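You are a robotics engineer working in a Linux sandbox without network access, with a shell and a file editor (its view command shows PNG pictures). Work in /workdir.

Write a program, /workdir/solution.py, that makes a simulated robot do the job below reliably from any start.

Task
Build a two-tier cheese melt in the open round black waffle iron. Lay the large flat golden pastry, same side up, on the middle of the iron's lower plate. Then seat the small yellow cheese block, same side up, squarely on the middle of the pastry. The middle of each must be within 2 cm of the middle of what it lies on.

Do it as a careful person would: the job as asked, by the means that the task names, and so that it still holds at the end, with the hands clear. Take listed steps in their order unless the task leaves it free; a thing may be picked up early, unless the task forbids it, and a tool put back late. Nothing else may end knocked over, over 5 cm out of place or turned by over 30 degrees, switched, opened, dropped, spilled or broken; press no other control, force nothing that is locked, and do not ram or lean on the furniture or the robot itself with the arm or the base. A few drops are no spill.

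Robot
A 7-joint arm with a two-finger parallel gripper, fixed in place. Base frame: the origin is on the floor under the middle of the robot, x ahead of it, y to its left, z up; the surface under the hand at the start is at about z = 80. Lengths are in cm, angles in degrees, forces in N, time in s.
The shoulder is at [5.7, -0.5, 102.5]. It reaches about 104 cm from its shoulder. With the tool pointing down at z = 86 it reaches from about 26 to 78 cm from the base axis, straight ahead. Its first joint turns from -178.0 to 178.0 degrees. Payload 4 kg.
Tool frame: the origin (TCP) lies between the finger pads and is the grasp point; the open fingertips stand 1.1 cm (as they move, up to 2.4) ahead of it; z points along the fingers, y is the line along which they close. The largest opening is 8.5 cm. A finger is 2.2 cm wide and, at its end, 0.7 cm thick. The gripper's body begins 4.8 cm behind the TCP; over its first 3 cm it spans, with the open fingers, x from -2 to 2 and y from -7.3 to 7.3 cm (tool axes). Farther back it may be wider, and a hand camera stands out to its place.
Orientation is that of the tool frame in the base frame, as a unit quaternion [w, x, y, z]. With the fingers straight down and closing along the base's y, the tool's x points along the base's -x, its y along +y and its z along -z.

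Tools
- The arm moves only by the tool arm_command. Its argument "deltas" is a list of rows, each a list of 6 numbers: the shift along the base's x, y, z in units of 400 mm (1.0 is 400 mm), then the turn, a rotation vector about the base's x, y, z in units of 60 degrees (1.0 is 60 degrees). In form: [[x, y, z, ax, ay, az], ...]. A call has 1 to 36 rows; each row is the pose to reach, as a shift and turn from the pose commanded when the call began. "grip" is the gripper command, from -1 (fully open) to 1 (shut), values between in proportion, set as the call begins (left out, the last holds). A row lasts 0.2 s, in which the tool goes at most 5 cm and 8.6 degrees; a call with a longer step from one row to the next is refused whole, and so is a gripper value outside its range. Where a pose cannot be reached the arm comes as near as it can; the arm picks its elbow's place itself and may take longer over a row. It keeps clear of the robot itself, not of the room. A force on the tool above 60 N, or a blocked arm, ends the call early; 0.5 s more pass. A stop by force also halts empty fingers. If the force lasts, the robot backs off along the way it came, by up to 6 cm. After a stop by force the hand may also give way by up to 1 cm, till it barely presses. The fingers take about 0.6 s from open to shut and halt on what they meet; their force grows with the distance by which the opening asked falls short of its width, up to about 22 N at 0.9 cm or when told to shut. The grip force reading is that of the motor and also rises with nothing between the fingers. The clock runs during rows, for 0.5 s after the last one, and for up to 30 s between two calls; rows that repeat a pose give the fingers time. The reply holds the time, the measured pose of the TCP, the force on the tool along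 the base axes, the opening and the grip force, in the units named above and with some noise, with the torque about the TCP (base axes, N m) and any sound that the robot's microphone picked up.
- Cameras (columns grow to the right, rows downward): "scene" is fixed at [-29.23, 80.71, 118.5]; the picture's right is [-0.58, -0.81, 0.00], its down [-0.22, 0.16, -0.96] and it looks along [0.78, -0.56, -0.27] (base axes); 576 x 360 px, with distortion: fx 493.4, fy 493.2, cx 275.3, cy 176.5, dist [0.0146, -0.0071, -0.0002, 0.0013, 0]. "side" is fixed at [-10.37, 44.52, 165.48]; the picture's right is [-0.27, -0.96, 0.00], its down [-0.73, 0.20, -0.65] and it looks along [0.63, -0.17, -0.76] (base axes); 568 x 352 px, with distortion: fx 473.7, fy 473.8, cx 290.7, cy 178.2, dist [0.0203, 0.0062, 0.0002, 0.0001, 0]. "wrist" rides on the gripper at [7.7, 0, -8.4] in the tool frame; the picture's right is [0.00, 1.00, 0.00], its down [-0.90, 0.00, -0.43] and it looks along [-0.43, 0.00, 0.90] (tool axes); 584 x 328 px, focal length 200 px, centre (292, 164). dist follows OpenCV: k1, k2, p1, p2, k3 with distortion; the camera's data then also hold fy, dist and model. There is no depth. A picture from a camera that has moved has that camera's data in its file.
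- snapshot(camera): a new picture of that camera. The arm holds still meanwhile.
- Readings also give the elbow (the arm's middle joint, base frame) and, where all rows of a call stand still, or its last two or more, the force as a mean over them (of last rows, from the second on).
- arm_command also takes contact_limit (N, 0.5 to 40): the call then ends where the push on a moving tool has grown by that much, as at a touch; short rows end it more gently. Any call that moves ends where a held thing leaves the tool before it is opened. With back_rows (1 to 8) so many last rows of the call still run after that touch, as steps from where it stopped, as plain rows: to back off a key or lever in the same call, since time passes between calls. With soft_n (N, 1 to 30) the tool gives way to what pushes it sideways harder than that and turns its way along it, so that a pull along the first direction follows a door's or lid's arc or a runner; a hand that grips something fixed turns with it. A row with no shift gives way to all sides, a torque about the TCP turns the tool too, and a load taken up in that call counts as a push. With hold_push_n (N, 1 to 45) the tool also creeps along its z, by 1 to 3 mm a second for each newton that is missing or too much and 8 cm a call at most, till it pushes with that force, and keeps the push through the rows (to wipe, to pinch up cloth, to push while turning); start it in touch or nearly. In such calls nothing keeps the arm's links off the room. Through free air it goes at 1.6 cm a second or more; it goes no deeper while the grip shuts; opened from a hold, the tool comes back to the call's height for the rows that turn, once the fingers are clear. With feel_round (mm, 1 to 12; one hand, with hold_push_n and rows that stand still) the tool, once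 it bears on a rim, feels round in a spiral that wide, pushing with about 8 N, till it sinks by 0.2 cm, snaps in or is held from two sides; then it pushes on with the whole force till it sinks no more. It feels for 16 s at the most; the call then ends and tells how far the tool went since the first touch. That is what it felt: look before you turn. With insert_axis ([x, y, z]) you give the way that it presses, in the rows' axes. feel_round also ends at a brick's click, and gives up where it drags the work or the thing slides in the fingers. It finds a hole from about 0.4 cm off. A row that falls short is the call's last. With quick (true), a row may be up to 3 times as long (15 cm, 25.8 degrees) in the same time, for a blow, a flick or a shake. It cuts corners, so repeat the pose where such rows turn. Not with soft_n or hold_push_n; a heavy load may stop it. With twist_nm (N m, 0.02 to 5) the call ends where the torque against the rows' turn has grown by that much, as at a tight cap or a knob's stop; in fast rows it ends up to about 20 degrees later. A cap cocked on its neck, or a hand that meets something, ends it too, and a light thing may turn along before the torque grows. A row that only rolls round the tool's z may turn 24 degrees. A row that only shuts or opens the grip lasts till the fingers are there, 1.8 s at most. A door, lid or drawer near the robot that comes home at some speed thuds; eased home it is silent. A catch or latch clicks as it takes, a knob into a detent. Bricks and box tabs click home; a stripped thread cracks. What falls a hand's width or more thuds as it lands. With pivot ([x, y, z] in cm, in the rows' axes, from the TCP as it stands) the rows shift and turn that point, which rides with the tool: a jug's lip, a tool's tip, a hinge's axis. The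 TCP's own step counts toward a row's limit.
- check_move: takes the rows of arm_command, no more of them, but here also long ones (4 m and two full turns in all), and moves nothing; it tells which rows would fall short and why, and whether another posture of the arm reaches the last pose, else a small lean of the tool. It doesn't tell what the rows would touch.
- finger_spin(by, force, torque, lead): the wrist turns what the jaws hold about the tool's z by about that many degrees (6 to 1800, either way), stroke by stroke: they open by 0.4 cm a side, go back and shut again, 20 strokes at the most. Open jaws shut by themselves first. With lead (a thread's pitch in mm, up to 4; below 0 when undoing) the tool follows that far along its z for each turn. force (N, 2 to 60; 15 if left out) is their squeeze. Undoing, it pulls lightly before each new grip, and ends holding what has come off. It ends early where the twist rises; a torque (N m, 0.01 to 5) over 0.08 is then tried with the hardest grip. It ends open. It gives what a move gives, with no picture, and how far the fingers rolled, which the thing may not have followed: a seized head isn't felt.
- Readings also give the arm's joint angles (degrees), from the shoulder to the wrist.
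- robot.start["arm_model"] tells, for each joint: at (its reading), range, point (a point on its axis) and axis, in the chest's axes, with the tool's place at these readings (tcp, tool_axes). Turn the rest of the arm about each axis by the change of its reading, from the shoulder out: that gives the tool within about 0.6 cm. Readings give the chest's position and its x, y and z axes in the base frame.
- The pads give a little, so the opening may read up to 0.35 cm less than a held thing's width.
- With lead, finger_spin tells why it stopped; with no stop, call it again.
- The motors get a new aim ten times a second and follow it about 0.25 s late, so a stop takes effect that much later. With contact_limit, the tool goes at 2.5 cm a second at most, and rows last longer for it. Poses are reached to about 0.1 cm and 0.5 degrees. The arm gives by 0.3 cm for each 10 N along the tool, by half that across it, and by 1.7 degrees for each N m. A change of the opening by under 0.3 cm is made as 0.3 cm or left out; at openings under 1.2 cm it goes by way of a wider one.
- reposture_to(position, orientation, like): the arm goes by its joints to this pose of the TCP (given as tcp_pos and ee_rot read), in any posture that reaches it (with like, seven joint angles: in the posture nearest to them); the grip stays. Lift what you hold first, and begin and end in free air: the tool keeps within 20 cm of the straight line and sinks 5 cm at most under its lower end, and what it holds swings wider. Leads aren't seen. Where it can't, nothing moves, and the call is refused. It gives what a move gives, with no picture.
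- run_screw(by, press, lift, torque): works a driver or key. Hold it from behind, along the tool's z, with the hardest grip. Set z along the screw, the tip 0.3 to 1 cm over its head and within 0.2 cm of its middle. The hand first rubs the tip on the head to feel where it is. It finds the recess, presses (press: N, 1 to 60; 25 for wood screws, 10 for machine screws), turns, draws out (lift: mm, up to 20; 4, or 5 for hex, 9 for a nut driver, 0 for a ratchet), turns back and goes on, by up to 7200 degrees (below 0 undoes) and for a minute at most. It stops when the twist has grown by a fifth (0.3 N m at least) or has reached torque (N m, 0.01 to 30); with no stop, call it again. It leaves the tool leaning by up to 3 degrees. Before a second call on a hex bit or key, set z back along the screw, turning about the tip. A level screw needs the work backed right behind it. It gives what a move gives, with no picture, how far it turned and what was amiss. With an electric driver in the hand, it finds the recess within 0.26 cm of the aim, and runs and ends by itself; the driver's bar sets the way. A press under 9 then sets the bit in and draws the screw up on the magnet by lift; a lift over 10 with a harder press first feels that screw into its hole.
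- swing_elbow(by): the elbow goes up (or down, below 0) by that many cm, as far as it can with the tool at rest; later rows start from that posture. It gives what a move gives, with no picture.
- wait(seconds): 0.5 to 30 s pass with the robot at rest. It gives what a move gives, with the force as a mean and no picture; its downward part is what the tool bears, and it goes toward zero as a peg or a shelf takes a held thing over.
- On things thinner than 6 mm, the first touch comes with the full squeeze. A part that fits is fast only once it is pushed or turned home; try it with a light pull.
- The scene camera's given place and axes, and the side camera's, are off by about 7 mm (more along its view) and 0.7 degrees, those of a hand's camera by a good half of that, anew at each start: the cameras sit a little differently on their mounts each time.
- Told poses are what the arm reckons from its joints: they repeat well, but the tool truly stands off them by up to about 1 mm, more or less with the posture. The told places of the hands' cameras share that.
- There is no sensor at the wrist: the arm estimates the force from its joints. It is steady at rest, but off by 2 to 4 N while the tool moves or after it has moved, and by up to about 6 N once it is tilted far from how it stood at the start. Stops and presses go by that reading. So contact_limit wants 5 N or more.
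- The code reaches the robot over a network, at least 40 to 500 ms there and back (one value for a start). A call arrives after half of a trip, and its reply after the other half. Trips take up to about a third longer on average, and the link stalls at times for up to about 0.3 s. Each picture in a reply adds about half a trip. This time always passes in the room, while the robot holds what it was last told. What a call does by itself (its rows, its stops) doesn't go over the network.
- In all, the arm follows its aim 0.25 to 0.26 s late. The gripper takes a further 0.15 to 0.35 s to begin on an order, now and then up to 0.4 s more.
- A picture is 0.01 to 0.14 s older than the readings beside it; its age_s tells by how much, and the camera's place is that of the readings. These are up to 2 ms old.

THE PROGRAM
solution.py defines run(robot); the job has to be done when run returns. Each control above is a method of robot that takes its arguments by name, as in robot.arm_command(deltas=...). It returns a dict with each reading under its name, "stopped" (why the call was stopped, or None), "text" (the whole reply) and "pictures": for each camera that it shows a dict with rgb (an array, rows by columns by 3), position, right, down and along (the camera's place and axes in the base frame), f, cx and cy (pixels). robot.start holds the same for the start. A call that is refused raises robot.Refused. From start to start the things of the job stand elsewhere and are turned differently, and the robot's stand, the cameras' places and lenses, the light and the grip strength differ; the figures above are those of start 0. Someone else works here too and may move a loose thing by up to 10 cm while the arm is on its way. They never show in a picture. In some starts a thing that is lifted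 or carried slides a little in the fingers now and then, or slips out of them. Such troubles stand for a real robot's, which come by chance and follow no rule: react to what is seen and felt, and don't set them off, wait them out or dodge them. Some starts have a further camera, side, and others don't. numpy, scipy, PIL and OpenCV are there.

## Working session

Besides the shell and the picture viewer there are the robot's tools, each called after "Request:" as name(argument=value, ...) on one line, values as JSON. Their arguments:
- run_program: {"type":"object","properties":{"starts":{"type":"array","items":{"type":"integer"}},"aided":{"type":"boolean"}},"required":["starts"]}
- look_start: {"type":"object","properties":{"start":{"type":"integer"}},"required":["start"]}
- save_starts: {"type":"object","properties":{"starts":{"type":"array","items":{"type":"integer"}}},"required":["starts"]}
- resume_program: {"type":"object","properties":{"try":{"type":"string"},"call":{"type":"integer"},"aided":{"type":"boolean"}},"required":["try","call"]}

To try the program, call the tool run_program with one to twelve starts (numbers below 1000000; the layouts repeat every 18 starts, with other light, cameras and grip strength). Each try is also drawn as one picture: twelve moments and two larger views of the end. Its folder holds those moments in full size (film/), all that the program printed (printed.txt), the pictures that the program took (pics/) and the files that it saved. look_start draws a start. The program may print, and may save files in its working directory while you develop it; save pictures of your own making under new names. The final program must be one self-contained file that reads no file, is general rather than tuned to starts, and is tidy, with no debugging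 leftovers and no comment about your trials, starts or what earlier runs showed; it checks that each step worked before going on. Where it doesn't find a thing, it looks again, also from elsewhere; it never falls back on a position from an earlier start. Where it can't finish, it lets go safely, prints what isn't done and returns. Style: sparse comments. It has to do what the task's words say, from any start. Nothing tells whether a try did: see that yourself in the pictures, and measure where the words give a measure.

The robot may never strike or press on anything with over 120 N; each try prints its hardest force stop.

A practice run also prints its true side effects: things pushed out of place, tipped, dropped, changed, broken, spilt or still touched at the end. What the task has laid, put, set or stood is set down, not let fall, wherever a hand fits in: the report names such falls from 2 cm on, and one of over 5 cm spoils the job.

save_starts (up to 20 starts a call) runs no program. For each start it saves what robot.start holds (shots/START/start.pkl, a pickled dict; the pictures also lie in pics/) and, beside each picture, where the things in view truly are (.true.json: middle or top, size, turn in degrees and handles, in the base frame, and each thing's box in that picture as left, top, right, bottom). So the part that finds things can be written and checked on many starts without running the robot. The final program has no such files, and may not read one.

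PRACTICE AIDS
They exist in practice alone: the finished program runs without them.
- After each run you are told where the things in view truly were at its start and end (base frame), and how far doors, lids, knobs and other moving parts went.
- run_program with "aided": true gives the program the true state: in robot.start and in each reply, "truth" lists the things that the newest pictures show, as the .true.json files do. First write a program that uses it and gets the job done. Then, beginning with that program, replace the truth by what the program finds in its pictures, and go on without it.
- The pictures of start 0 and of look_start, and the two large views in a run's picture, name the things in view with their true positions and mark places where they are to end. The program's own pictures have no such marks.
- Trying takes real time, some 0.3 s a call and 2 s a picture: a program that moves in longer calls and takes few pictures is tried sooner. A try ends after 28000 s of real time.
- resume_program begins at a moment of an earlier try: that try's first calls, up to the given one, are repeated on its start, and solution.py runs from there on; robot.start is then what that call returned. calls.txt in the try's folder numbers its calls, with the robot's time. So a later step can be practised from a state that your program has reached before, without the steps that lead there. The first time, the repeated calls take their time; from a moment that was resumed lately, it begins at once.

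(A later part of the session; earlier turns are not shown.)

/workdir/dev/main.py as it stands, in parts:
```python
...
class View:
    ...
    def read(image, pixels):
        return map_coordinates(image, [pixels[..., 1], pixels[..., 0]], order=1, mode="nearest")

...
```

Request:
run_program(starts=[7056,7058,7061,7064,7069,7071,7072,7076,7079,7082])

```text
start 7056: the program ran to its end; ended at 181 s after 114 calls; force stops 0; side effects: none; picture: runs/068_start7056/film.png
truly, at the start (base frame, cm): cheese pastry middle [42.9, 62.6, 81.1], turned -90.0 degrees; waffle iron plate top [58.5, 26.5, 84.1], turned -90.0 degrees; yellow cheese block middle [34.9, 22.7, 81.7], turned -2.0 degrees; white cheese piece middle [30.0, 14.0, 81.5], turned -90.0 degrees; olive tongs arm middle [59.7, 48.5, 88.8], turned to -0.0 degrees (shut 0.0, open 7.0); olive tongs middle [61.6, 50.4, 90.7], turned -85.0 degrees; olives pail middle [61.0, 46.8, 87.5], turned -28.0 degrees
truly, at the end (base frame, cm): cheese pastry middle [58.6, 26.7, 85.2], turned 0.0 degrees; waffle iron plate top [58.5, 26.5, 84.1], turned -90.0 degrees; yellow cheese block middle [58.3, 26.8, 87.9], turned 0.0 degrees; waffle iron lid middle [67.9, 26.5, 95.5], turned to 84.0 degrees (shut 0.0, open 84.0); waffle iron middle [57.8, 26.5, 83.0], turned -90.0 degrees; olive tongs arm middle [60.4, 47.3, 88.4], turned to -0.0 degrees (shut 0.0, open 7.0); olive tongs middle [62.3, 49.3, 90.2], turned -89.0 degrees; olives pail middle [61.7, 46.6, 87.5], turned -28.0 degrees; white cheese piece middle [30.0, 14.0, 81.5], turned -90.0 degrees; party grill middle [56.5, -4.0, 84.6], turned -86.0 degrees; grill tray middle [52.2, -4.0, 82.2], slid to 0.0 (shut 0.0, open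 19.0)
truly, parts that move: olive tongs arm turns from 0 (shut) to 7 (open) degrees: -0 at the start, -0 to -0 on the way, -0 at the end; waffle iron lid turns from 0 (shut) to 84 (open) degrees: 84 at the start, 84 to 84 on the way, 84 at the end; grill tray slides from 0 (shut) to 190 (open) mm: 0 at the start, 0 to 0 on the way, 0 at the end
STAGE pail gap 1.3 [48.9 51.8 80. ] normal 165
Picking up again: staged.
The pastry is in place.
The cheese block is in place.

start 7058: the program ran to its end; ended at 165 s after 114 calls; force stops 0; side effects: none; picture: runs/068_start7058/film.png
truly, at the start (base frame, cm): cheese pastry middle [45.0, 49.3, 81.1], turned -90.0 degrees; waffle iron plate top [63.5, 26.5, 84.1], turned -90.0 degrees; yellow cheese block middle [32.9, 27.9, 81.7], turned -115.0 degrees; white cheese piece middle [35.0, 14.0, 81.5], turned -90.0 degrees; waffle iron middle [62.9, 26.5, 83.0], turned -90.0 degrees; party grill middle [61.5, -4.0, 84.6], turned -86.0 degrees; grill tray middle [57.2, -4.1, 82.2], slid to 0.0 (shut 0.0, open 19.0); waffle iron lid middle [72.9, 26.5, 95.5], turned to 84.0 degrees (shut 0.0, open 84.0)
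truly, at the end (base frame, cm): cheese pastry middle [63.6, 26.6, 85.2], turned 2.0 degrees; waffle iron plate top [63.5, 26.5, 84.1], turned -90.0 degrees; yellow cheese block middle [63.3, 26.7, 87.9], turned -88.0 degrees; waffle iron lid middle [72.9, 26.5, 95.5], turned to 84.0 degrees (shut 0.0, open 84.0); waffle iron middle [62.9, 26.5, 83.0], turned -90.0 degrees; olive tongs arm middle [64.7, 48.5, 88.8], turned to -0.0 degrees (shut 0.0, open 7.0); olives pail middle [66.0, 46.8, 87.5], turned -28.0 degrees; white cheese piece middle [35.0, 14.0, 81.5], turned -90.0 degrees; olive tongs middle [66.6, 50.4, 90.7], turned -85.0 degrees; party grill middle [61.5, -4.0, 84.6], turned -86.0 degrees; grill tray middle [57.2, -4.1, 82.2], slid to 0.0 (shut 0.0, open 19.0)
truly, parts that move: grill tray slides from 0 (shut) to 190 (open) mm: 0 at the start, 0 to 0 on the way, 0 at the end; waffle iron lid turns from 0 (shut) to 84 (open) degrees: 84 at the start, 84 to 84 on the way, 84 at the end; olive tongs arm turns from 0 (shut) to 7 (open) degrees: -0 at the start, -0 to -0 on the way, -0 at the end
STAGE pail gap 1.0 [52.9 43.1 80. ] normal 215
Picking up again: staged.
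The pastry is in place.
The cheese block is in place.

start 7061: the program ran to its end; ended at 193 s after 117 calls; force stops 0; side effects: none; picture: runs/068_start7061/film.png
truly, at the start (base frame, cm): cheese pastry middle [37.8, 47.0, 81.1], turned -90.0 degrees; waffle iron plate top [63.5, 26.5, 84.1], turned -90.0 degrees; yellow cheese block middle [39.8, 29.6, 81.7], turned -129.0 degrees; white cheese piece middle [35.0, 14.0, 81.5], turned -90.0 degrees; waffle iron middle [62.9, 26.5, 83.0], turned -90.0 degrees; waffle iron lid middle [72.9, 26.5, 95.5], turned to 84.0 degrees (shut 0.0, open 84.0); party grill middle [61.5, -4.0, 84.6], turned -86.0 degrees; grill tray middle [57.2, -4.1, 82.2], slid to 0.0 (shut 0.0, open 19.0); olive tongs arm middle [64.7, 48.5, 88.8], turned to -0.0 degrees (shut 0.0, open 7.0); olives pail middle [66.0, 46.8, 87.5], turned -28.0 degrees
truly, at the end (base frame, cm): cheese pastry middle [63.6, 26.5, 85.2], turned -178.0 degrees; waffle iron plate top [63.5, 26.5, 84.1], turned -90.0 degrees; yellow cheese block middle [63.5, 26.4, 87.9], turned -87.0 degrees; waffle iron lid middle [72.9, 26.5, 95.5], turned to 84.0 degrees (shut 0.0, open 84.0); waffle iron middle [62.9, 26.5, 83.0], turned -90.0 degrees; olive tongs arm middle [64.7, 48.5, 88.8], turned to -0.0 degrees (shut 0.0, open 7.0); white cheese piece middle [35.0, 14.0, 81.5], turned -90.0 degrees; olives pail middle [66.0, 46.8, 87.5], turned -28.0 degrees; olive tongs middle [66.6, 50.4, 90.7], turned -85.0 degrees; party grill middle [61.5, -4.0, 84.6], turned -86.0 degrees; grill tray middle [57.2, -4.1, 82.2], slid to 0.0 (shut 0.0, open 19.0)
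truly, parts that move: waffle iron lid turns from 0 (shut) to 84 (open) degrees: 84 at the start, 84 to 84 on the way, 84 at the end; grill tray slides from 0 (shut) to 190 (open) mm: 0 at the start, 0 to 0 on the way, 0 at the end; olive tongs arm turns from 0 (shut) to 7 (open) degrees: -0 at the start, -0 to -0 on the way, -0 at the end
STAGE iron gap 1.0 [53.  35.7 84.1] normal 132
Picking up again: staged.
The pastry is in place.
The cheese block is in place.

start 7064: the program ran to its end; ended at 174 s after 111 calls; force stops 0; side effects: none; picture: runs/068_start7064/film.png
truly, at the start (base frame, cm): cheese pastry middle [40.4, 61.1, 81.1], turned -90.0 degrees; waffle iron plate top [63.5, 26.5, 84.1], turned -90.0 degrees; yellow cheese block middle [40.4, 21.6, 81.7], turned -144.0 degrees; white cheese piece middle [35.0, 14.0, 81.5], turned -90.0 degrees; waffle iron lid middle [72.9, 26.5, 95.5], turned to 84.0 degrees (shut 0.0, open 84.0); waffle iron middle [62.9, 26.5, 83.0], turned -90.0 degrees; olive tongs arm middle [64.7, 48.5, 88.8], turned to -0.0 degrees (shut 0.0, open 7.0); party grill middle [61.5, -4.0, 84.6], turned -86.0 degrees; grill tray middle [57.2, -4.1, 82.2], slid to 0.0 (shut 0.0, open 19.0); olives pail middle [66.0, 46.8, 87.5], turned -28.0 degrees; olive tongs middle [66.6, 50.4, 90.7], turned -85.0 degrees
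truly, at the end (base frame, cm): cheese pastry middle [63.7, 26.5, 85.2], turned 1.0 degrees; waffle iron plate top [63.5, 26.5, 84.1], turned -90.0 degrees; yellow cheese block middle [63.5, 26.6, 87.9], turned -89.0 degrees; waffle iron lid middle [72.9, 26.5, 95.5], turned to 84.0 degrees (shut 0.0, open 84.0); waffle iron middle [62.9, 26.5, 83.0], turned -90.0 degrees; olive tongs arm middle [65.2, 47.4, 88.4], turned to -0.0 degrees (shut 0.0, open 7.0); olive tongs middle [67.1, 49.4, 90.2], turned -89.0 degrees; olives pail middle [66.4, 46.7, 87.5], turned -28.0 degrees; white cheese piece middle [35.0, 14.0, 81.5], turned -90.0 degrees; party grill middle [61.5, -4.0, 84.6], turned -86.0 degrees; grill tray middle [57.2, -4.1, 82.2], slid to 0.0 (shut 0.0, open 19.0)
truly, parts that move: waffle iron lid turns from 0 (shut) to 84 (open) degrees: 84 at the start, 84 to 84 on the way, 84 at the end; olive tongs arm turns from 0 (shut) to 7 (open) degrees: -0 at the start, -0 to -0 on the way, -0 at the end; grill tray slides from 0 (shut) to 190 (open) mm: 0 at the start, 0 to 0 on the way, 0 at the end
STAGE pail gap 1.3 [52.7 48.4 80. ] normal 160
Picking up again: staged.
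The pastry is in place.
The cheese block is in place.

start 7069: the program ran to its end; ended at 239 s after 138 calls; force stops 0; side effects: none; picture: runs/068_start7069/film.png
truly, at the start (base frame, cm): cheese pastry middle [30.6, 69.4, 81.1], turned -90.0 degrees; waffle iron plate top [58.5, 26.5, 84.1], turned -90.0 degrees; yellow cheese block middle [31.8, 33.1, 81.7], turned -34.0 degrees; white cheese piece middle [30.0, 14.0, 81.5], turned -90.0 degrees
truly, at the end (base frame, cm): cheese pastry middle [58.7, 26.5, 85.2], turned 0.0 degrees; waffle iron plate top [58.5, 26.5, 84.1], turned -90.0 degrees; yellow cheese block middle [58.6, 26.4, 87.9], turned 0.0 degrees; waffle iron lid middle [67.9, 26.5, 95.5], turned to 84.0 degrees (shut 0.0, open 84.0); waffle iron middle [57.9, 26.5, 83.0], turned -90.0 degrees; olive tongs arm middle [60.1, 47.5, 88.4], turned to -0.0 degrees (shut 0.0, open 7.0); white cheese piece middle [30.0, 14.0, 81.5], turned -90.0 degrees; olives pail middle [61.3, 46.8, 87.5], turned -28.0 degrees; olive tongs middle [62.0, 49.5, 90.2], turned -89.0 degrees; party grill middle [56.5, -4.0, 84.6], turned -86.0 degrees; grill tray middle [52.2, -4.1, 82.2], slid to 0.0 (shut 0.0, open 19.0)
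truly, parts that move: olive tongs arm turns from 0 (shut) to 7 (open) degrees: -0 at the start, -0 to -0 on the way, -0 at the end; waffle iron lid turns from 0 (shut) to 84 (open) degrees: 84 at the start, 84 to 84 on the way, 84 at the end; grill tray slides from 0 (shut) to 190 (open) mm: 0 at the start, 0 to 0 on the way, 0 at the end
STAGE pail gap 2.4 [47.  47.1 80. ] normal 187
Picking up again: staged.
Picking up again: the pastry slipped out of the fingers.
The pastry is in place.
The cheese block is in place.

start 7071: the program ran to its end; ended at 178 s after 111 calls; force stops 0; side effects: none; picture: runs/068_start7071/film.png
truly, at the start (base frame, cm): cheese pastry middle [34.7, 64.3, 81.1], turned -90.0 degrees; waffle iron plate top [58.5, 26.5, 84.1], turned -90.0 degrees; yellow cheese block middle [25.4, 34.2, 81.7], turned 164.0 degrees; white cheese piece middle [30.0, 14.0, 81.5], turned -90.0 degrees; waffle iron middle [57.9, 26.5, 83.0], turned -90.0 degrees; waffle iron lid middle [67.9, 26.5, 95.5], turned to 84.0 degrees (shut 0.0, open 84.0)
truly, at the end (base frame, cm): cheese pastry middle [58.7, 26.5, 85.2], turned 1.0 degrees; waffle iron plate top [58.5, 26.5, 84.1], turned -90.0 degrees; yellow cheese block middle [58.5, 26.7, 87.9], turned -179.0 degrees; waffle iron lid middle [67.9, 26.5, 95.5], turned to 84.0 degrees (shut 0.0, open 84.0); waffle iron middle [57.9, 26.5, 83.0], turned -90.0 degrees; olive tongs arm middle [59.7, 48.5, 88.8], turned to -0.0 degrees (shut 0.0, open 7.0); olives pail middle [61.0, 46.8, 87.5], turned -28.0 degrees; white cheese piece middle [30.0, 14.0, 81.5], turned -90.0 degrees; olive tongs middle [61.6, 50.4, 90.7], turned -85.0 degrees; party grill middle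 [56.5, -4.0, 84.6], turned -86.0 degrees; grill tray middle [52.2, -4.1, 82.2], slid to 0.0 (shut 0.0, open 19.0)
truly, parts that move: waffle iron lid turns from 0 (shut) to 84 (open) degrees: 84 at the start, 84 to 84 on the way, 84 at the end; olive tongs arm turns from 0 (shut) to 7 (open) degrees: -0 at the start, -0 to -0 on the way, -0 at the end; grill tray slides from 0 (shut) to 190 (open) mm: 0 at the start, 0 to 0 on the way, 0 at the end
STAGE pail gap 3.0 [47. 53. 80.] normal 138
Picking up again: staged.
The pastry is in place.
The cheese block is in place.

start 7072: the program ran to its end; ended at 253 s after 174 calls; force stops 0; side effects: none; picture: runs/068_start7072/film.png
truly, at the start (base frame, cm): cheese pastry middle [43.0, 50.9, 81.1], turned -90.0 degrees; waffle iron plate top [63.5, 26.5, 84.1], turned -90.0 degrees; yellow cheese block middle [41.9, 16.9, 81.7], turned -56.0 degrees; white cheese piece middle [35.0, 14.0, 81.5], turned -90.0 degrees; olive tongs arm middle [64.7, 48.5, 88.8], turned to -0.0 degrees (shut 0.0, open 7.0)
truly, at the end (base frame, cm): cheese pastry middle [63.7, 26.6, 85.2], turned -1.0 degrees; waffle iron plate top [63.5, 26.5, 84.1], turned -90.0 degrees; yellow cheese block middle [63.5, 26.6, 87.9], turned 0.0 degrees; waffle iron lid middle [72.9, 26.5, 95.5], turned to 84.0 degrees (shut 0.0, open 84.0); waffle iron middle [62.8, 26.5, 83.0], turned -90.0 degrees; olive tongs arm middle [64.7, 48.5, 88.8], turned to -0.0 degrees (shut 0.0, open 7.0); olives pail middle [66.0, 46.8, 87.5], turned -28.0 degrees; white cheese piece middle [35.0, 14.0, 81.5], turned -90.0 degrees; olive tongs middle [66.6, 50.4, 90.7], turned -85.0 degrees; party grill middle [61.5, -4.0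, 84.6], turned -86.0 degrees; grill tray middle [57.2, -4.0, 82.2], slid to 0.0 (shut 0.0, open 19.0)
truly, parts that move: olive tongs arm turns from 0 (shut) to 7 (open) degrees: -0 at the start, -0 to -0 on the way, -0 at the end; waffle iron lid turns from 0 (shut) to 84 (open) degrees: 84 at the start, 84 to 84 on the way, 84 at the end; grill tray slides from 0 (shut) to 190 (open) mm: 0 at the start, 0 to 0 on the way, 0 at the end
STAGE iron gap 1.7 [49.9 32.3 84.1] normal 147
Picking up again: staged.
Picking up again: the pastry slipped out of the fingers.
The pastry is in place.
The cheese block is in place.

start 7076: the program ran to its end; ended at 168 s after 117 calls; force stops 0; side effects: none; picture: runs/068_start7076/film.png
truly, at the start (base frame, cm): cheese pastry middle [45.0, 49.3, 81.1], turned -90.0 degrees; waffle iron plate top [63.5, 26.5, 84.1], turned -90.0 degrees; yellow cheese block middle [32.9, 27.9, 81.7], turned -115.0 degrees; white cheese piece middle [35.0, 14.0, 81.5], turned -90.0 degrees; waffle iron middle [62.9, 26.5, 83.0], turned -90.0 degrees; waffle iron lid middle [72.9, 26.5, 95.5], turned to 84.0 degrees (shut 0.0, open 84.0); olive tongs arm middle [64.7, 48.5, 88.8], turned to -0.0 degrees (shut 0.0, open 7.0); olives pail middle [66.0, 46.8, 87.5], turned -28.0 degrees; olive tongs middle [66.6, 50.4, 90.7], turned -85.0 degrees; grill tray middle [57.2, -4.1, 82.2], slid to 0.0 (shut 0.0, open 19.0); party grill middle [61.5, -4.0, 84.6], turned -86.0 degrees
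truly, at the end (base frame, cm): cheese pastry middle [63.4, 26.6, 85.2], turned 2.0 degrees; waffle iron plate top [63.5, 26.5, 84.1], turned -90.0 degrees; yellow cheese block middle [63.2, 26.6, 87.9], turned -87.0 degrees; waffle iron lid middle [72.9, 26.5, 95.5], turned to 84.0 degrees (shut 0.0, open 84.0); waffle iron middle [62.9, 26.5, 83.0], turned -90.0 degrees; olive tongs arm middle [64.7, 48.5, 88.8], turned to -0.0 degrees (shut 0.0, open 7.0); olives pail middle [66.0, 46.8, 87.5], turned -28.0 degrees; white cheese piece middle [35.0, 14.0, 81.5], turned -90.0 degrees; olive tongs middle [66.6, 50.4, 90.7], turned -85.0 degrees; party grill middle [61.5, -4.0, 84.6], turned -86.0 degrees; grill tray middle [57.2, -4.1, 82.2], slid to 0.0 (shut 0.0, open 19.0)
truly, parts that move: waffle iron lid turns from 0 (shut) to 84 (open) degrees: 84 at the start, 84 to 84 on the way, 84 at the end; olive tongs arm turns from 0 (shut) to 7 (open) degrees: -0 at the start, -0 to -0 on the way, -0 at the end; grill tray slides from 0 (shut) to 190 (open) mm: 0 at the start, 0 to 0 on the way, 0 at the end
STAGE pail gap 3.7 [49.5 42.5 80. ] normal 171
Picking up again: staged.
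The pastry is in place.
The cheese block is in place.

start 7079: the program ran to its end; ended at 185 s after 114 calls; force stops 0; side effects: none; picture: runs/068_start7079/film.png
truly, at the start (base frame, cm): cheese pastry middle [37.8, 47.0, 81.1], turned -90.0 degrees; waffle iron plate top [63.5, 26.5, 84.1], turned -90.0 degrees; yellow cheese block middle [39.8, 29.6, 81.7], turned -129.0 degrees; white cheese piece middle [35.0, 14.0, 81.5], turned -90.0 degrees; waffle iron middle [62.8, 26.5, 83.0], turned -90.0 degrees; waffle iron lid middle [72.9, 26.5, 95.5], turned to 84.0 degrees (shut 0.0, open 84.0); olive tongs arm middle [64.7, 48.5, 88.8], turned to -0.0 degrees (shut 0.0, open 7.0); olives pail middle [66.0, 46.8, 87.5], turned -28.0 degrees; olive tongs middle [66.6, 50.4, 90.7], turned -85.0 degrees
truly, at the end (base frame, cm): cheese pastry middle [63.6, 26.6, 85.2], turned 0.0 degrees; waffle iron plate top [63.5, 26.5, 84.1], turned -90.0 degrees; yellow cheese block middle [63.3, 26.6, 87.9], turned -89.0 degrees; waffle iron lid middle [72.9, 26.5, 95.5], turned to 84.0 degrees (shut 0.0, open 84.0); waffle iron middle [62.8, 26.5, 83.0], turned -90.0 degrees; olive tongs arm middle [65.2, 47.5, 88.4], turned to -0.0 degrees (shut 0.0, open 7.0); white cheese piece middle [35.0, 14.0, 81.5], turned -90.0 degrees; olives pail middle [66.4, 46.8, 87.5], turned -28.0 degrees; olive tongs middle [67.1, 49.4, 90.2], turned -90.0 degrees; party grill middle [61.5, -4.0, 84.6], turned -86.0 degrees; grill tray middle [57.2, -4.0, 82.2], slid to 0.0 (shut 0.0, open 19.0)
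truly, parts that move: waffle iron lid turns from 0 (shut) to 84 (open) degrees: 84 at the start, 84 to 84 on the way, 84 at the end; olive tongs arm turns from 0 (shut) to 7 (open) degrees: -0 at the start, -0 to -0 on the way, -0 at the end; grill tray slides from 0 (shut) to 190 (open) mm: 0 at the start, 0 to 0 on the way, 0 at the end
STAGE pail gap 1.7 [52.5 47.1 80. ] normal 171
Picking up again: staged.
The pastry is in place.
The cheese block is in place.

start 7082: the program ran to its end; ended at 207 s after 145 calls; force stops 0; side effects: none; picture: runs/068_start7082/film.png
truly, at the start (base frame, cm): cheese pastry middle [40.4, 61.1, 81.1], turned -90.0 degrees; waffle iron plate top [63.5, 26.5, 84.1], turned -90.0 degrees; yellow cheese block middle [40.4, 21.6, 81.7], turned -144.0 degrees; white cheese piece middle [35.0, 14.0, 81.5], turned -90.0 degrees; waffle iron lid middle [72.9, 26.5, 95.5], turned to 84.0 degrees (shut 0.0, open 84.0); waffle iron middle [62.8, 26.5, 83.0], turned -90.0 degrees; party grill middle [61.5, -4.0, 84.6], turned -86.0 degrees; grill tray middle [57.2, -4.0, 82.2], slid to 0.0 (shut 0.0, open 19.0); olive tongs arm middle [64.7, 48.5, 88.8], turned to -0.0 degrees (shut 0.0, open 7.0)
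truly, at the end (base frame, cm): cheese pastry middle [63.8, 26.5, 85.2], turned 1.0 degrees; waffle iron plate top [63.5, 26.5, 84.1], turned -90.0 degrees; yellow cheese block middle [63.6, 26.7, 87.9], turned -89.0 degrees; waffle iron lid middle [72.9, 26.5, 95.5], turned to 84.0 degrees (shut 0.0, open 84.0); waffle iron middle [62.8, 26.5, 83.0], turned -90.0 degrees; olive tongs arm middle [64.7, 48.5, 88.8], turned to -0.0 degrees (shut 0.0, open 7.0); olives pail middle [66.0, 46.8, 87.5], turned -28.0 degrees; white cheese piece middle [35.0, 14.0, 81.5], turned -90.0 degrees; olive tongs middle [66.6, 50.4, 90.7], turned -85.0 degrees; party grill middle [61.5, -4.0, 84.6], turned -86.0 degrees; grill tray middle [57.2, -4.0, 82.2], slid to 0.0 (shut 0.0, open 19.0)
truly, parts that move: waffle iron lid turns from 0 (shut) to 84 (open) degrees: 84 at the start, 84 to 84 on the way, 84 at the end; grill tray slides from 0 (shut) to 190 (open) mm: 0 at the start, 0 to 0 on the way, 0 at the end; olive tongs arm turns from 0 (shut) to 7 (open) degrees: -0 at the start, -0 to -0 on the way, -0 at the end
STAGE pail gap 1.8 [51.3 49.2 80. ] normal 194
Picking up again: staged.
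Picking up again: the cheese block slipped out of the fingers.
The pastry is in place.
The cheese block is in place.
```

```bash
cd /workdir && cp dev/main.py dev/main_v10.py && cp dev/main.py solution.py && md5sum solution.py && wc -l solution.py && awk 'length>120' solution.py; python -m pyflakes solution.py 2>&1 | head; grep -n -i -E "open\(|pickle|truth|staged|debug|start [0-9]|trial" solution.py; python - <<'E'
import ast,re
s=open('/workdir/solution.py').read(); t=ast.parse(s)
names=[n.name for n in ast.walk(t) if isinstance(n,(ast.FunctionDef,ast.ClassDef))]
names+=[x.id for n in t.body if isinstance(n,ast.Assign) for tt in n.targets for x in ast.walk(tt) if isinstance(x,ast.Name)]
print('unused:',[n for n in names if len(re.findall(r'\b'+n+r'\b',s))<2])
E
```

```text
5f46a4cb3088776fe78943ad1ac4e00f  solution.py
1251 solution.py
python3.13: No module named pyflakes
unused: ['run']
```

Request:
run_program(starts=[8100,8101,8102,8103,8104,8105,8106,8107,8108,8109,8110,8111])

```text
start 8100: the program ran to its end; ended at 137 s after 114 calls; force stops 0; side effects: none; picture: runs/069_start8100/film.png
truly, at the start (base frame, cm): cheese pastry middle [42.9, 62.6, 81.1], turned -90.0 degrees; waffle iron plate top [58.5, 26.5, 84.1], turned -90.0 degrees; yellow cheese block middle [34.9, 22.7, 81.7], turned -2.0 degrees; waffle iron lid middle [67.9, 26.5, 95.5], turned to 84.0 degrees (shut 0.0, open 84.0); waffle iron middle [57.9, 26.5, 83.0], turned -90.0 degrees; olive tongs arm middle [59.7, 48.5, 88.8], turned to -0.0 degrees (shut 0.0, open 7.0); olives pail middle [61.0, 46.8, 87.5], turned -28.0 degrees; olive tongs middle [61.6, 50.4, 90.7], turned -85.0 degrees; white cheese piece middle [30.0, 14.0, 81.5], turned -90.0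 degrees; party grill middle [56.5, -4.0, 84.6], turned -86.0 degrees; grill tray middle [52.2, -4.1, 82.2], slid to 0.0 (shut 0.0, open 19.0)
truly, at the end (base frame, cm): cheese pastry middle [58.7, 26.4, 85.2], turned -120.0 degrees; waffle iron plate top [58.5, 26.5, 84.1], turned -90.0 degrees; yellow cheese block middle [58.6, 26.3, 87.9], turned -30.0 degrees; waffle iron lid middle [67.9, 26.5, 95.5], turned to 84.0 degrees (shut 0.0, open 84.0); waffle iron middle [57.9, 26.5, 83.0], turned -90.0 degrees; olive tongs arm middle [59.7, 48.5, 88.8], turned to -0.0 degrees (shut 0.0, open 7.0); white cheese piece middle [30.0, 14.0, 81.5], turned -90.0 degrees; olives pail middle [61.0, 46.8, 87.5], turned -28.0 degrees; olive tongs middle [61.6, 50.4, 90.7], turned -85.0 degrees; party grill middle [56.5, -4.0, 84.6], turned -86.0 degrees; grill tray middle [52.2, -4.1, 82.2], slid to 0.0 (shut 0.0, open 19.0)
truly, parts that move: waffle iron lid turns from 0 (shut) to 84 (open) degrees: 84 at the start, 84 to 84 on the way, 84 at the end; olive tongs arm turns from 0 (shut) to 7 (open) degrees: -0 at the start, -0 to -0 on the way, -0 at the end; grill tray slides from 0 (shut) to 190 (open) mm: 0 at the start, 0 to 0 on the way, 0 at the end
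Picking up again: the pastry slipped out of the fingers.
Picking up again: the pastry slipped out of the fingers.
The pastry is in place.
The cheese block is in place.

start 8101: the program ran to its end; ended at 89 s after 68 calls; force stops 0; side effects: none; picture: runs/069_start8101/film.png
truly, at the start (base frame, cm): cheese pastry middle [33.0, 70.9, 81.1], turned -90.0 degrees; waffle iron plate top [63.5, 26.5, 84.1], turned -90.0 degrees; yellow cheese block middle [36.6, 35.1, 81.7], turned 14.0 degrees; white cheese piece middle [35.0, 14.0, 81.5], turned -90.0 degrees; waffle iron lid middle [72.9, 26.5, 95.5], turned to 84.0 degrees (shut 0.0, open 84.0); party grill middle [61.5, -4.0, 84.6], turned -86.0 degrees; waffle iron middle [62.9, 26.5, 83.0], turned -90.0 degrees; grill tray middle [57.2, -4.1, 82.2], slid to 0.0 (shut 0.0, open 19.0)
truly, at the end (base frame, cm): cheese pastry middle [63.6, 26.3, 85.2], turned -120.0 degrees; waffle iron plate top [63.5, 26.5, 84.1], turned -90.0 degrees; yellow cheese block middle [63.5, 26.3, 87.9], turned -31.0 degrees; waffle iron lid middle [72.9, 26.5, 95.5], turned to 84.0 degrees (shut 0.0, open 84.0); waffle iron middle [62.9, 26.5, 83.0], turned -90.0 degrees; olive tongs arm middle [64.7, 48.5, 88.8], turned to -0.0 degrees (shut 0.0, open 7.0); olives pail middle [66.0, 46.8, 87.5], turned -28.0 degrees; white cheese piece middle [35.0, 14.0, 81.5], turned -90.0 degrees; olive tongs middle [66.6, 50.4, 90.7], turned -85.0 degrees; party grill middle [61.5, -4.0, 84.6], turned -86.0 degrees; grill tray middle [57.2, -4.1, 82.2], slid to 0.0 (shut 0.0, open 19.0)
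truly, parts that move: waffle iron lid turns from 0 (shut) to 84 (open) degrees: 84 at the start, 84 to 84 on the way, 84 at the end; grill tray slides from 0 (shut) to 190 (open) mm: 0 at the start, 0 to 0 on the way, 0 at the end; olive tongs arm turns from 0 (shut) to 7 (open) degrees: -0 at the start, -0 to -0 on the way, -0 at the end; pail handle turns from 0 (shut) to 234 (open) degrees: -0 at the start, -0 to -0 on the way, -0 at the end
The pastry is in place.
The cheese block is in place.

start 8102: the program ran to its end; ended at 117 s after 69 calls; force stops 0; side effects: none; picture: runs/069_start8102/film.png
truly, at the start (base frame, cm): cheese pastry middle [45.0, 49.3, 81.1], turned -90.0 degrees; waffle iron plate top [63.5, 26.5, 84.1], turned -90.0 degrees; yellow cheese block middle [32.9, 27.9, 81.7], turned -115.0 degrees; white cheese piece middle [35.0, 14.0, 81.5], turned -90.0 degrees; party grill middle [61.5, -4.0, 84.6], turned -86.0 degrees; grill tray middle [57.2, -4.1, 82.2], slid to 0.0 (shut 0.0, open 19.0); waffle iron middle [62.9, 26.5, 83.0], turned -90.0 degrees; waffle iron lid middle [72.9, 26.5, 95.5], turned to 84.0 degrees (shut 0.0, open 84.0); olive tongs arm middle [64.7, 48.5, 88.8], turned to -0.0 degrees (shut 0.0, open 7.0); olives pail middle [66.0, 46.8, 87.5], turned -28.0 degrees
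truly, at the end (base frame, cm): cheese pastry middle [63.6, 26.6, 85.2], turned 1.0 degrees; waffle iron plate top [63.5, 26.5, 84.1], turned -90.0 degrees; yellow cheese block middle [63.2, 26.6, 87.9], turned -89.0 degrees; waffle iron lid middle [72.9, 26.5, 95.5], turned to 84.0 degrees (shut 0.0, open 84.0); waffle iron middle [62.9, 26.5, 83.0], turned -90.0 degrees; olive tongs arm middle [64.7, 48.5, 88.8], turned to -0.0 degrees (shut 0.0, open 7.0); olives pail middle [66.0, 46.8, 87.5], turned -28.0 degrees; white cheese piece middle [35.0, 14.0, 81.5], turned -90.0 degrees; olive tongs middle [66.6, 50.4, 90.7], turned -85.0 degrees; party grill middle [61.5, -4.0, 84.6], turned -86.0 degrees; grill tray middle [57.2, -4.1, 82.2], slid to 0.0 (shut 0.0, open 19.0)
truly, parts that move: grill tray slides from 0 (shut) to 190 (open) mm: 0 at the start, 0 to 0 on the way, 0 at the end; waffle iron lid turns from 0 (shut) to 84 (open) degrees: 84 at the start, 84 to 84 on the way, 84 at the end; olive tongs arm turns from 0 (shut) to 7 (open) degrees: -0 at the start, -0 to -0 on the way, -0 at the end
The pastry is in place.
The cheese block is in place.

start 8103: the program ran to its end; ended at 88 s after 76 calls; force stops 0; side effects: none; picture: runs/069_start8103/film.png
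truly, at the start (base frame, cm): cheese pastry middle [41.9, 60.5, 81.1], turned -90.0 degrees; waffle iron plate top [58.5, 31.5, 84.1], turned -90.0 degrees; yellow cheese block middle [37.3, 40.3, 81.7], turned -110.0 degrees; waffle iron lid middle [67.9, 31.5, 95.5], turned to 84.0 degrees (shut 0.0, open 84.0); waffle iron middle [57.9, 31.5, 83.0], turned -90.0 degrees; white cheese piece middle [30.0, 19.0, 81.5], turned -90.0 degrees; party grill middle [56.5, 1.0, 84.6], turned -86.0 degrees; olive tongs arm middle [59.7, 53.5, 88.8], turned to -0.0 degrees (shut 0.0, open 7.0); grill tray middle [52.2, 0.9, 82.2], slid to 0.0 (shut 0.0, open 19.0); olives pail middle [61.0, 51.8, 87.5], turned -28.0 degrees; olive tongs middle [61.6, 55.4, 90.7], turned -85.0 degrees
truly, at the end (base frame, cm): cheese pastry middle [58.7, 31.5, 85.2], turned 1.0 degrees; waffle iron plate top [58.5, 31.5, 84.1], turned -90.0 degrees; yellow cheese block middle [58.4, 31.4, 87.9], turned -90.0 degrees; waffle iron lid middle [67.9, 31.5, 95.5], turned to 84.0 degrees (shut 0.0, open 84.0); waffle iron middle [57.9, 31.5, 83.0], turned -90.0 degrees; olive tongs arm middle [59.7, 53.5, 88.8], turned to -0.0 degrees (shut 0.0, open 7.0); white cheese piece middle [30.0, 19.0, 81.5], turned -90.0 degrees; olives pail middle [61.0, 51.8, 87.5], turned -28.0 degrees; olive tongs middle [61.6, 55.4, 90.7], turned -85.0 degrees; party grill middle [56.5, 1.0, 84.6], turned -86.0 degrees; grill tray middle [52.2, 0.9, 82.2], slid to 0.0 (shut 0.0, open 19.0)
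truly, parts that move: waffle iron lid turns from 0 (shut) to 84 (open) degrees: 84 at the start, 84 to 84 on the way, 84 at the end; olive tongs arm turns from 0 (shut) to 7 (open) degrees: -0 at the start, -0 to -0 on the way, -0 at the end; grill tray slides from 0 (shut) to 190 (open) mm: 0 at the start, 0 to 0 on the way, 0 at the end
The pastry is in place.
The cheese block is in place.

start 8104: the program ran to its end; ended at 90 s after 73 calls; force stops 0; side effects: none; picture: runs/069_start8104/film.png
truly, at the start (base frame, cm): cheese pastry middle [46.5, 38.7, 81.1], turned -90.0 degrees; waffle iron plate top [68.5, 21.5, 84.1], turned -90.0 degrees; yellow cheese block middle [37.7, 16.4, 81.7], turned -179.0 degrees; white cheese piece middle [40.0, 9.0, 81.5], turned -90.0 degrees; waffle iron middle [67.9, 21.5, 83.0], turned -90.0 degrees; olive tongs arm middle [69.7, 43.5, 88.8], turned to -0.0 degrees (shut 0.0, open 7.0); waffle iron lid middle [77.9, 21.5, 95.5], turned to 84.0 degrees (shut 0.0, open 84.0); olives pail middle [71.0, 41.8, 87.5], turned -28.0 degrees; olive tongs middle [71.6, 45.4, 90.7], turned -85.0 degrees
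truly, at the end (base frame, cm): cheese pastry middle [68.8, 21.5, 85.2], turned 2.0 degrees; waffle iron plate top [68.5, 21.5, 84.1], turned -90.0 degrees; yellow cheese block middle [69.0, 21.5, 87.9], turned -89.0 degrees; waffle iron lid middle [77.9, 21.5, 95.5], turned to 84.0 degrees (shut 0.0, open 84.0); waffle iron middle [67.9, 21.5, 83.0], turned -90.0 degrees; olive tongs arm middle [69.7, 43.5, 88.8], turned to -0.0 degrees (shut 0.0, open 7.0); white cheese piece middle [40.0, 9.0, 81.5], turned -90.0 degrees; olives pail middle [71.0, 41.8, 87.5], turned -28.0 degrees; olive tongs middle [71.6, 45.4, 90.7], turned -85.0 degrees; party grill middle [66.5, -9.0, 84.6], turned -86.0 degrees; grill tray middle [62.2, -9.1, 82.2], slid to 0.0 (shut 0.0, open 19.0)
truly, parts that move: olive tongs arm turns from 0 (shut) to 7 (open) degrees: -0 at the start, -0 to -0 on the way, -0 at the end; waffle iron lid turns from 0 (shut) to 84 (open) degrees: 84 at the start, 84 to 84 on the way, 84 at the end; grill tray slides from 0 (shut) to 190 (open) mm: 0 at the start, 0 to 0 on the way, 0 at the end
The pastry is in place.
The cheese block is in place.

start 8105: the program ran to its end; ended at 111 s after 73 calls; force stops 0; side effects: none; picture: runs/069_start8105/film.png
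truly, at the start (base frame, cm): cheese pastry middle [37.8, 47.0, 81.1], turned -90.0 degrees; waffle iron plate top [63.5, 26.5, 84.1], turned -90.0 degrees; yellow cheese block middle [39.8, 29.6, 81.7], turned -129.0 degrees; white cheese piece middle [35.0, 14.0, 81.5], turned -90.0 degrees; olive tongs arm middle [64.7, 48.5, 88.8], turned to -0.0 degrees (shut 0.0, open 7.0); waffle iron middle [62.9, 26.5, 83.0], turned -90.0 degrees; olive tongs middle [66.6, 50.4, 90.7], turned -85.0 degrees; olives pail middle [66.0, 46.8, 87.5], turned -28.0 degrees; waffle iron lid middle [72.9, 26.5, 95.5], turned to 84.0 degrees (shut 0.0, open 84.0)
truly, at the end (base frame, cm): cheese pastry middle [63.6, 26.6, 85.2], turned 1.0 degrees; waffle iron plate top [63.5, 26.5, 84.1], turned -90.0 degrees; yellow cheese block middle [63.3, 26.4, 87.9], turned -89.0 degrees; waffle iron lid middle [72.9, 26.5, 95.5], turned to 84.0 degrees (shut 0.0, open 84.0); waffle iron middle [62.9, 26.5, 83.0], turned -90.0 degrees; olive tongs arm middle [64.7, 48.5, 88.8], turned to -0.0 degrees (shut 0.0, open 7.0); white cheese piece middle [35.0, 14.0, 81.5], turned -90.0 degrees; olives pail middle [66.0, 46.8, 87.5], turned -28.0 degrees; olive tongs middle [66.6, 50.4, 90.7], turned -85.0 degrees; party grill middle [61.5, -4.0, 84.6], turned -86.0 degrees; grill tray middle [57.2, -4.1, 82.2], slid to 0.0 (shut 0.0, open 19.0)
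truly, parts that move: olive tongs arm turns from 0 (shut) to 7 (open) degrees: -0 at the start, -0 to -0 on the way, -0 at the end; waffle iron lid turns from 0 (shut) to 84 (open) degrees: 84 at the start, 84 to 84 on the way, 84 at the end; grill tray slides from 0 (shut) to 190 (open) mm: 0 at the start, 0 to 0 on the way, 0 at the end
The pastry is in place.
The cheese block is in place.

start 8106: the program ran to its end; ended at 113 s after 79 calls; force stops 0; side effects: none; picture: runs/069_start8106/film.png
truly, at the start (base frame, cm): cheese pastry middle [44.7, 69.2, 81.1], turned -90.0 degrees; waffle iron plate top [63.5, 26.5, 84.1], turned -90.0 degrees; yellow cheese block middle [35.1, 39.7, 81.7], turned 152.0 degrees; white cheese piece middle [35.0, 14.0, 81.5], turned -90.0 degrees
truly, at the end (base frame, cm): cheese pastry middle [63.7, 26.3, 85.2], turned -120.0 degrees; waffle iron plate top [63.5, 26.5, 84.1], turned -90.0 degrees; yellow cheese block middle [63.7, 26.3, 87.9], turned 149.0 degrees; waffle iron lid middle [72.9, 26.5, 95.5], turned to 84.0 degrees (shut 0.0, open 84.0); waffle iron middle [62.9, 26.5, 83.0], turned -90.0 degrees; olive tongs arm middle [64.7, 48.5, 88.8], turned to -0.0 degrees (shut 0.0, open 7.0); olives pail middle [66.0, 46.8, 87.5], turned -28.0 degrees; white cheese piece middle [35.0, 14.0, 81.5], turned -90.0 degrees; olive tongs middle [66.6, 50.4, 90.7], turned -85.0 degrees; party grill middle [61.5, -4.0, 84.6], turned -86.0 degrees; grill tray middle [57.2, -4.1, 82.2], slid to 0.0 (shut 0.0, open 19.0)
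truly, parts that move: olive tongs arm turns from 0 (shut) to 7 (open) degrees: -0 at the start, -0 to -0 on the way, -0 at the end; waffle iron lid turns from 0 (shut) to 84 (open) degrees: 84 at the start, 84 to 84 on the way, 84 at the end; grill tray slides from 0 (shut) to 190 (open) mm: 0 at the start, 0 to 0 on the way, 0 at the end; pail handle turns from 0 (shut) to 234 (open) degrees: -0 at the start, -0 to -0 on the way, -0 at the end; tongs arm turns from 0 (shut) to 15 (open) degrees: -0 at the start, -0 to -0 on the way, -0 at the end
The pastry is in place.
The cheese block is in place.

start 8107: the program ran to its end; ended at 88 s after 69 calls; force stops 0; side effects: none; picture: runs/069_start8107/film.png
truly, at the start (base frame, cm): cheese pastry middle [37.9, 45.1, 81.1], turned -90.0 degrees; waffle iron plate top [58.5, 21.5, 84.1], turned -90.0 degrees; yellow cheese block middle [26.1, 25.8, 81.7], turned -138.0 degrees; white cheese piece middle [30.0, 9.0, 81.5], turned -90.0 degrees
truly, at the end (base frame, cm): cheese pastry middle [58.6, 21.5, 85.2], turned 0.0 degrees; waffle iron plate top [58.5, 21.5, 84.1], turned -90.0 degrees; yellow cheese block middle [58.4, 21.6, 87.9], turned -180.0 degrees; waffle iron lid middle [67.9, 21.5, 95.5], turned to 84.0 degrees (shut 0.0, open 84.0); waffle iron middle [57.9, 21.5, 83.0], turned -90.0 degrees; olive tongs arm middle [59.7, 43.5, 88.8], turned to -0.0 degrees (shut 0.0, open 7.0); olives pail middle [61.0, 41.8, 87.5], turned -28.0 degrees; white cheese piece middle [30.0, 9.0, 81.5], turned -90.0 degrees; olive tongs middle [61.6, 45.4, 90.7], turned -85.0 degrees; party grill middle [56.5, -9.0, 84.6], turned -86.0 degrees; grill tray middle [52.2, -9.1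, 82.2], slid to 0.0 (shut 0.0, open 19.0)
truly, parts that move: olive tongs arm turns from 0 (shut) to 7 (open) degrees: -0 at the start, -0 to -0 on the way, -0 at the end; waffle iron lid turns from 0 (shut) to 84 (open) degrees: 84 at the start, 84 to 84 on the way, 84 at the end; grill tray slides from 0 (shut) to 190 (open) mm: 0 at the start, 0 to 0 on the way, 0 at the end
The pastry is in place.
The cheese block is in place.

start 8108: the program ran to its end; ended at 116 s after 82 calls; force stops 0; side effects: none; picture: runs/069_start8108/film.png
truly, at the start (base frame, cm): cheese pastry middle [40.4, 61.1, 81.1], turned -90.0 degrees; waffle iron plate top [63.5, 26.5, 84.1], turned -90.0 degrees; yellow cheese block middle [40.4, 21.6, 81.7], turned -144.0 degrees
truly, at the end (base frame, cm): cheese pastry middle [63.8, 26.5, 85.2], turned 2.0 degrees; waffle iron plate top [63.5, 26.5, 84.1], turned -90.0 degrees; yellow cheese block middle [63.5, 26.5, 87.9], turned -87.0 degrees; waffle iron lid middle [72.9, 26.5, 95.5], turned to 84.0 degrees (shut 0.0, open 84.0); waffle iron middle [62.9, 26.5, 83.0], turned -90.0 degrees; olive tongs arm middle [64.7, 48.5, 88.8], turned to -0.0 degrees (shut 0.0, open 7.0); white cheese piece middle [35.0, 14.0, 81.5], turned -90.0 degrees; olives pail middle [66.0, 46.8, 87.5], turned -28.0 degrees; olive tongs middle [66.6, 50.4, 90.7], turned -85.0 degrees; party grill middle [61.5, -4.0, 84.6], turned -86.0 degrees; grill tray middle [57.2, -4.1, 82.2], slid to 0.0 (shut 0.0, open 19.0)
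truly, parts that move: olive tongs arm turns from 0 (shut) to 7 (open) degrees: -0 at the start, -0 to -0 on the way, -0 at the end; waffle iron lid turns from 0 (shut) to 84 (open) degrees: 84 at the start, 84 to 84 on the way, 84 at the end; grill tray slides from 0 (shut) to 190 (open) mm: 0 at the start, 0 to 0 on the way, 0 at the end
The pastry is in place.
The cheese block is in place.

start 8109: the program ran to its end; ended at 93 s after 68 calls; force stops 0; side effects: none; picture: runs/069_start8109/film.png
truly, at the start (base frame, cm): cheese pastry middle [36.8, 72.6, 81.1], turned -90.0 degrees; waffle iron plate top [63.5, 26.5, 84.1], turned -90.0 degrees; yellow cheese block middle [34.7, 33.6, 81.7], turned -127.0 degrees
truly, at the end (base frame, cm): cheese pastry middle [63.7, 26.4, 85.2], turned -119.0 degrees; waffle iron plate top [63.5, 26.5, 84.1], turned -90.0 degrees; yellow cheese block middle [63.8, 26.6, 87.9], turned -119.0 degrees; waffle iron lid middle [72.9, 26.5, 95.5], turned to 84.0 degrees (shut 0.0, open 84.0); waffle iron middle [62.8, 26.5, 83.0], turned -90.0 degrees; olive tongs arm middle [64.7, 48.5, 88.8], turned to -0.0 degrees (shut 0.0, open 7.0); olives pail middle [66.0, 46.8, 87.5], turned -28.0 degrees; white cheese piece middle [35.0, 14.0, 81.5], turned -90.0 degrees; olive tongs middle [66.6, 50.4, 90.7], turned -85.0 degrees; party grill middle [61.5, -4.0, 84.6], turned -86.0 degrees; grill tray middle [57.2, -4.0, 82.2], slid to 0.0 (shut 0.0, open 19.0)
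truly, parts that move: olive tongs arm turns from 0 (shut) to 7 (open) degrees: -0 at the start, -0 to -0 on the way, -0 at the end; waffle iron lid turns from 0 (shut) to 84 (open) degrees: 84 at the start, 84 to 84 on the way, 84 at the end; grill tray slides from 0 (shut) to 190 (open) mm: 0 at the start, 0 to 0 on the way, 0 at the end; pail handle turns from 0 (shut) to 234 (open) degrees: -0 at the start, -0 to -0 on the way, -0 at the end
The pastry is in place.
The cheese block is in place.

start 8110: the program ran to its end; ended at 147 s after 125 calls; force stops 0; side effects: none; picture: runs/069_start8110/film.png
truly, at the start (base frame, cm): cheese pastry middle [52.2, 61.6, 81.1], turned -90.0 degrees; waffle iron plate top [63.5, 21.5, 84.1], turned -90.0 degrees; yellow cheese block middle [34.4, 28.0, 81.7], turned -97.0 degrees; white cheese piece middle [35.0, 9.0, 81.5], turned -90.0 degrees; waffle iron middle [62.9, 21.5, 83.0], turned -90.0 degrees; waffle iron lid middle [72.9, 21.5, 95.5], turned to 84.0 degrees (shut 0.0, open 84.0); party grill middle [61.5, -9.0, 84.6], turned -86.0 degrees; grill tray middle [57.2, -9.1, 82.2], slid to 0.0 (shut 0.0, open 19.0); olive tongs arm middle [64.7, 43.5, 88.8], turned to -0.0 degrees (shut 0.0, open 7.0); olives pail middle [66.0, 41.8, 87.5], turned -28.0 degrees; olive tongs middle [66.6, 45.4, 90.7], turned -85.0 degrees
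truly, at the end (base frame, cm): cheese pastry middle [63.5, 21.3, 85.2], turned -119.0 degrees; waffle iron plate top [63.5, 21.5, 84.1], turned -90.0 degrees; yellow cheese block middle [63.5, 21.4, 87.9], turned -120.0 degrees; waffle iron lid middle [72.9, 21.5, 95.5], turned to 84.0 degrees (shut 0.0, open 84.0); waffle iron middle [62.9, 21.5, 83.0], turned -90.0 degrees; olive tongs arm middle [64.7, 43.5, 88.8], turned to -0.0 degrees (shut 0.0, open 7.0); olives pail middle [66.0, 41.8, 87.5], turned -28.0 degrees; white cheese piece middle [35.0, 9.0, 81.5], turned -90.0 degrees; olive tongs middle [66.6, 45.4, 90.7], turned -85.0 degrees; party grill middle [61.5, -9.0, 84.6], turned -86.0 degrees; grill tray middle [57.2, -9.1, 82.2], slid to 0.0 (shut 0.0, open 19.0)
truly, parts that move: waffle iron lid turns from 0 (shut) to 84 (open) degrees: 84 at the start, 84 to 84 on the way, 84 at the end; grill tray slides from 0 (shut) to 190 (open) mm: 0 at the start, 0 to 0 on the way, 0 at the end; olive tongs arm turns from 0 (shut) to 7 (open) degrees: -0 at the start, -0 to -0 on the way, -0 at the end; tongs arm turns from 0 (shut) to 15 (open) degrees: -0 at the start, -0 to -0 on the way, -0 at the end; pail handle turns from 0 (shut) to 234 (open) degrees: -0 at the start, -0 to -0 on the way, -0 at the end
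Picking up again: the pastry slipped out of the fingers.
Picking up again: the pastry slipped out of the fingers.
The pastry is in place.
The cheese block is in place.

start 8111: the program ran to its end; ended at 96 s after 76 calls; force stops 0; side effects: none; picture: runs/069_start8111/film.png
truly, at the start (base frame, cm): cheese pastry middle [32.7, 43.1, 81.1], turned -90.0 degrees; waffle iron plate top [58.5, 26.5, 84.1], turned -90.0 degrees; yellow cheese block middle [35.1, 31.5, 81.7], turned 132.0 degrees; white cheese piece middle [30.0, 14.0, 81.5], turned -90.0 degrees; waffle iron lid middle [67.9, 26.5, 95.5], turned to 84.0 degrees (shut 0.0, open 84.0); waffle iron middle [57.9, 26.5, 83.0], turned -90.0 degrees; olive tongs arm middle [59.7, 48.5, 88.8], turned to -0.0 degrees (shut 0.0, open 7.0); olive tongs middle [61.6, 50.4, 90.7], turned -85.0 degrees; olives pail middle [61.0, 46.8, 87.5], turned -28.0 degrees; party grill middle [56.5, -4.0, 84.6], turned -86.0 degrees; grill tray middle [52.2, -4.1, 82.2], slid to 0.0 (shut 0.0, open 19.0)
truly, at the end (base frame, cm): cheese pastry middle [58.7, 26.5, 85.2], turned 0.0 degrees; waffle iron plate top [58.5, 26.5, 84.1], turned -90.0 degrees; yellow cheese block middle [58.4, 26.5, 87.9], turned -180.0 degrees; waffle iron lid middle [67.9, 26.5, 95.5], turned to 84.0 degrees (shut 0.0, open 84.0); waffle iron middle [57.9, 26.5, 83.0], turned -90.0 degrees; olive tongs arm middle [59.7, 48.5, 88.8], turned to -0.0 degrees (shut 0.0, open 7.0); olives pail middle [61.0, 46.8, 87.5], turned -28.0 degrees; white cheese piece middle [30.0, 14.0, 81.5], turned -90.0 degrees; olive tongs middle [61.6, 50.4, 90.7], turned -85.0 degrees; party grill middle [56.5, -4.0, 84.6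], turned -86.0 degrees; grill tray middle [52.2, -4.1, 82.2], slid to 0.0 (shut 0.0, open 19.0)
truly, parts that move: waffle iron lid turns from 0 (shut) to 84 (open) degrees: 84 at the start, 84 to 84 on the way, 84 at the end; olive tongs arm turns from 0 (shut) to 7 (open) degrees: -0 at the start, -0 to -0 on the way, -0 at the end; grill tray slides from 0 (shut) to 190 (open) mm: 0 at the start, 0 to 0 on the way, 0 at the end
The pastry is in place.
The cheese block is in place.
```

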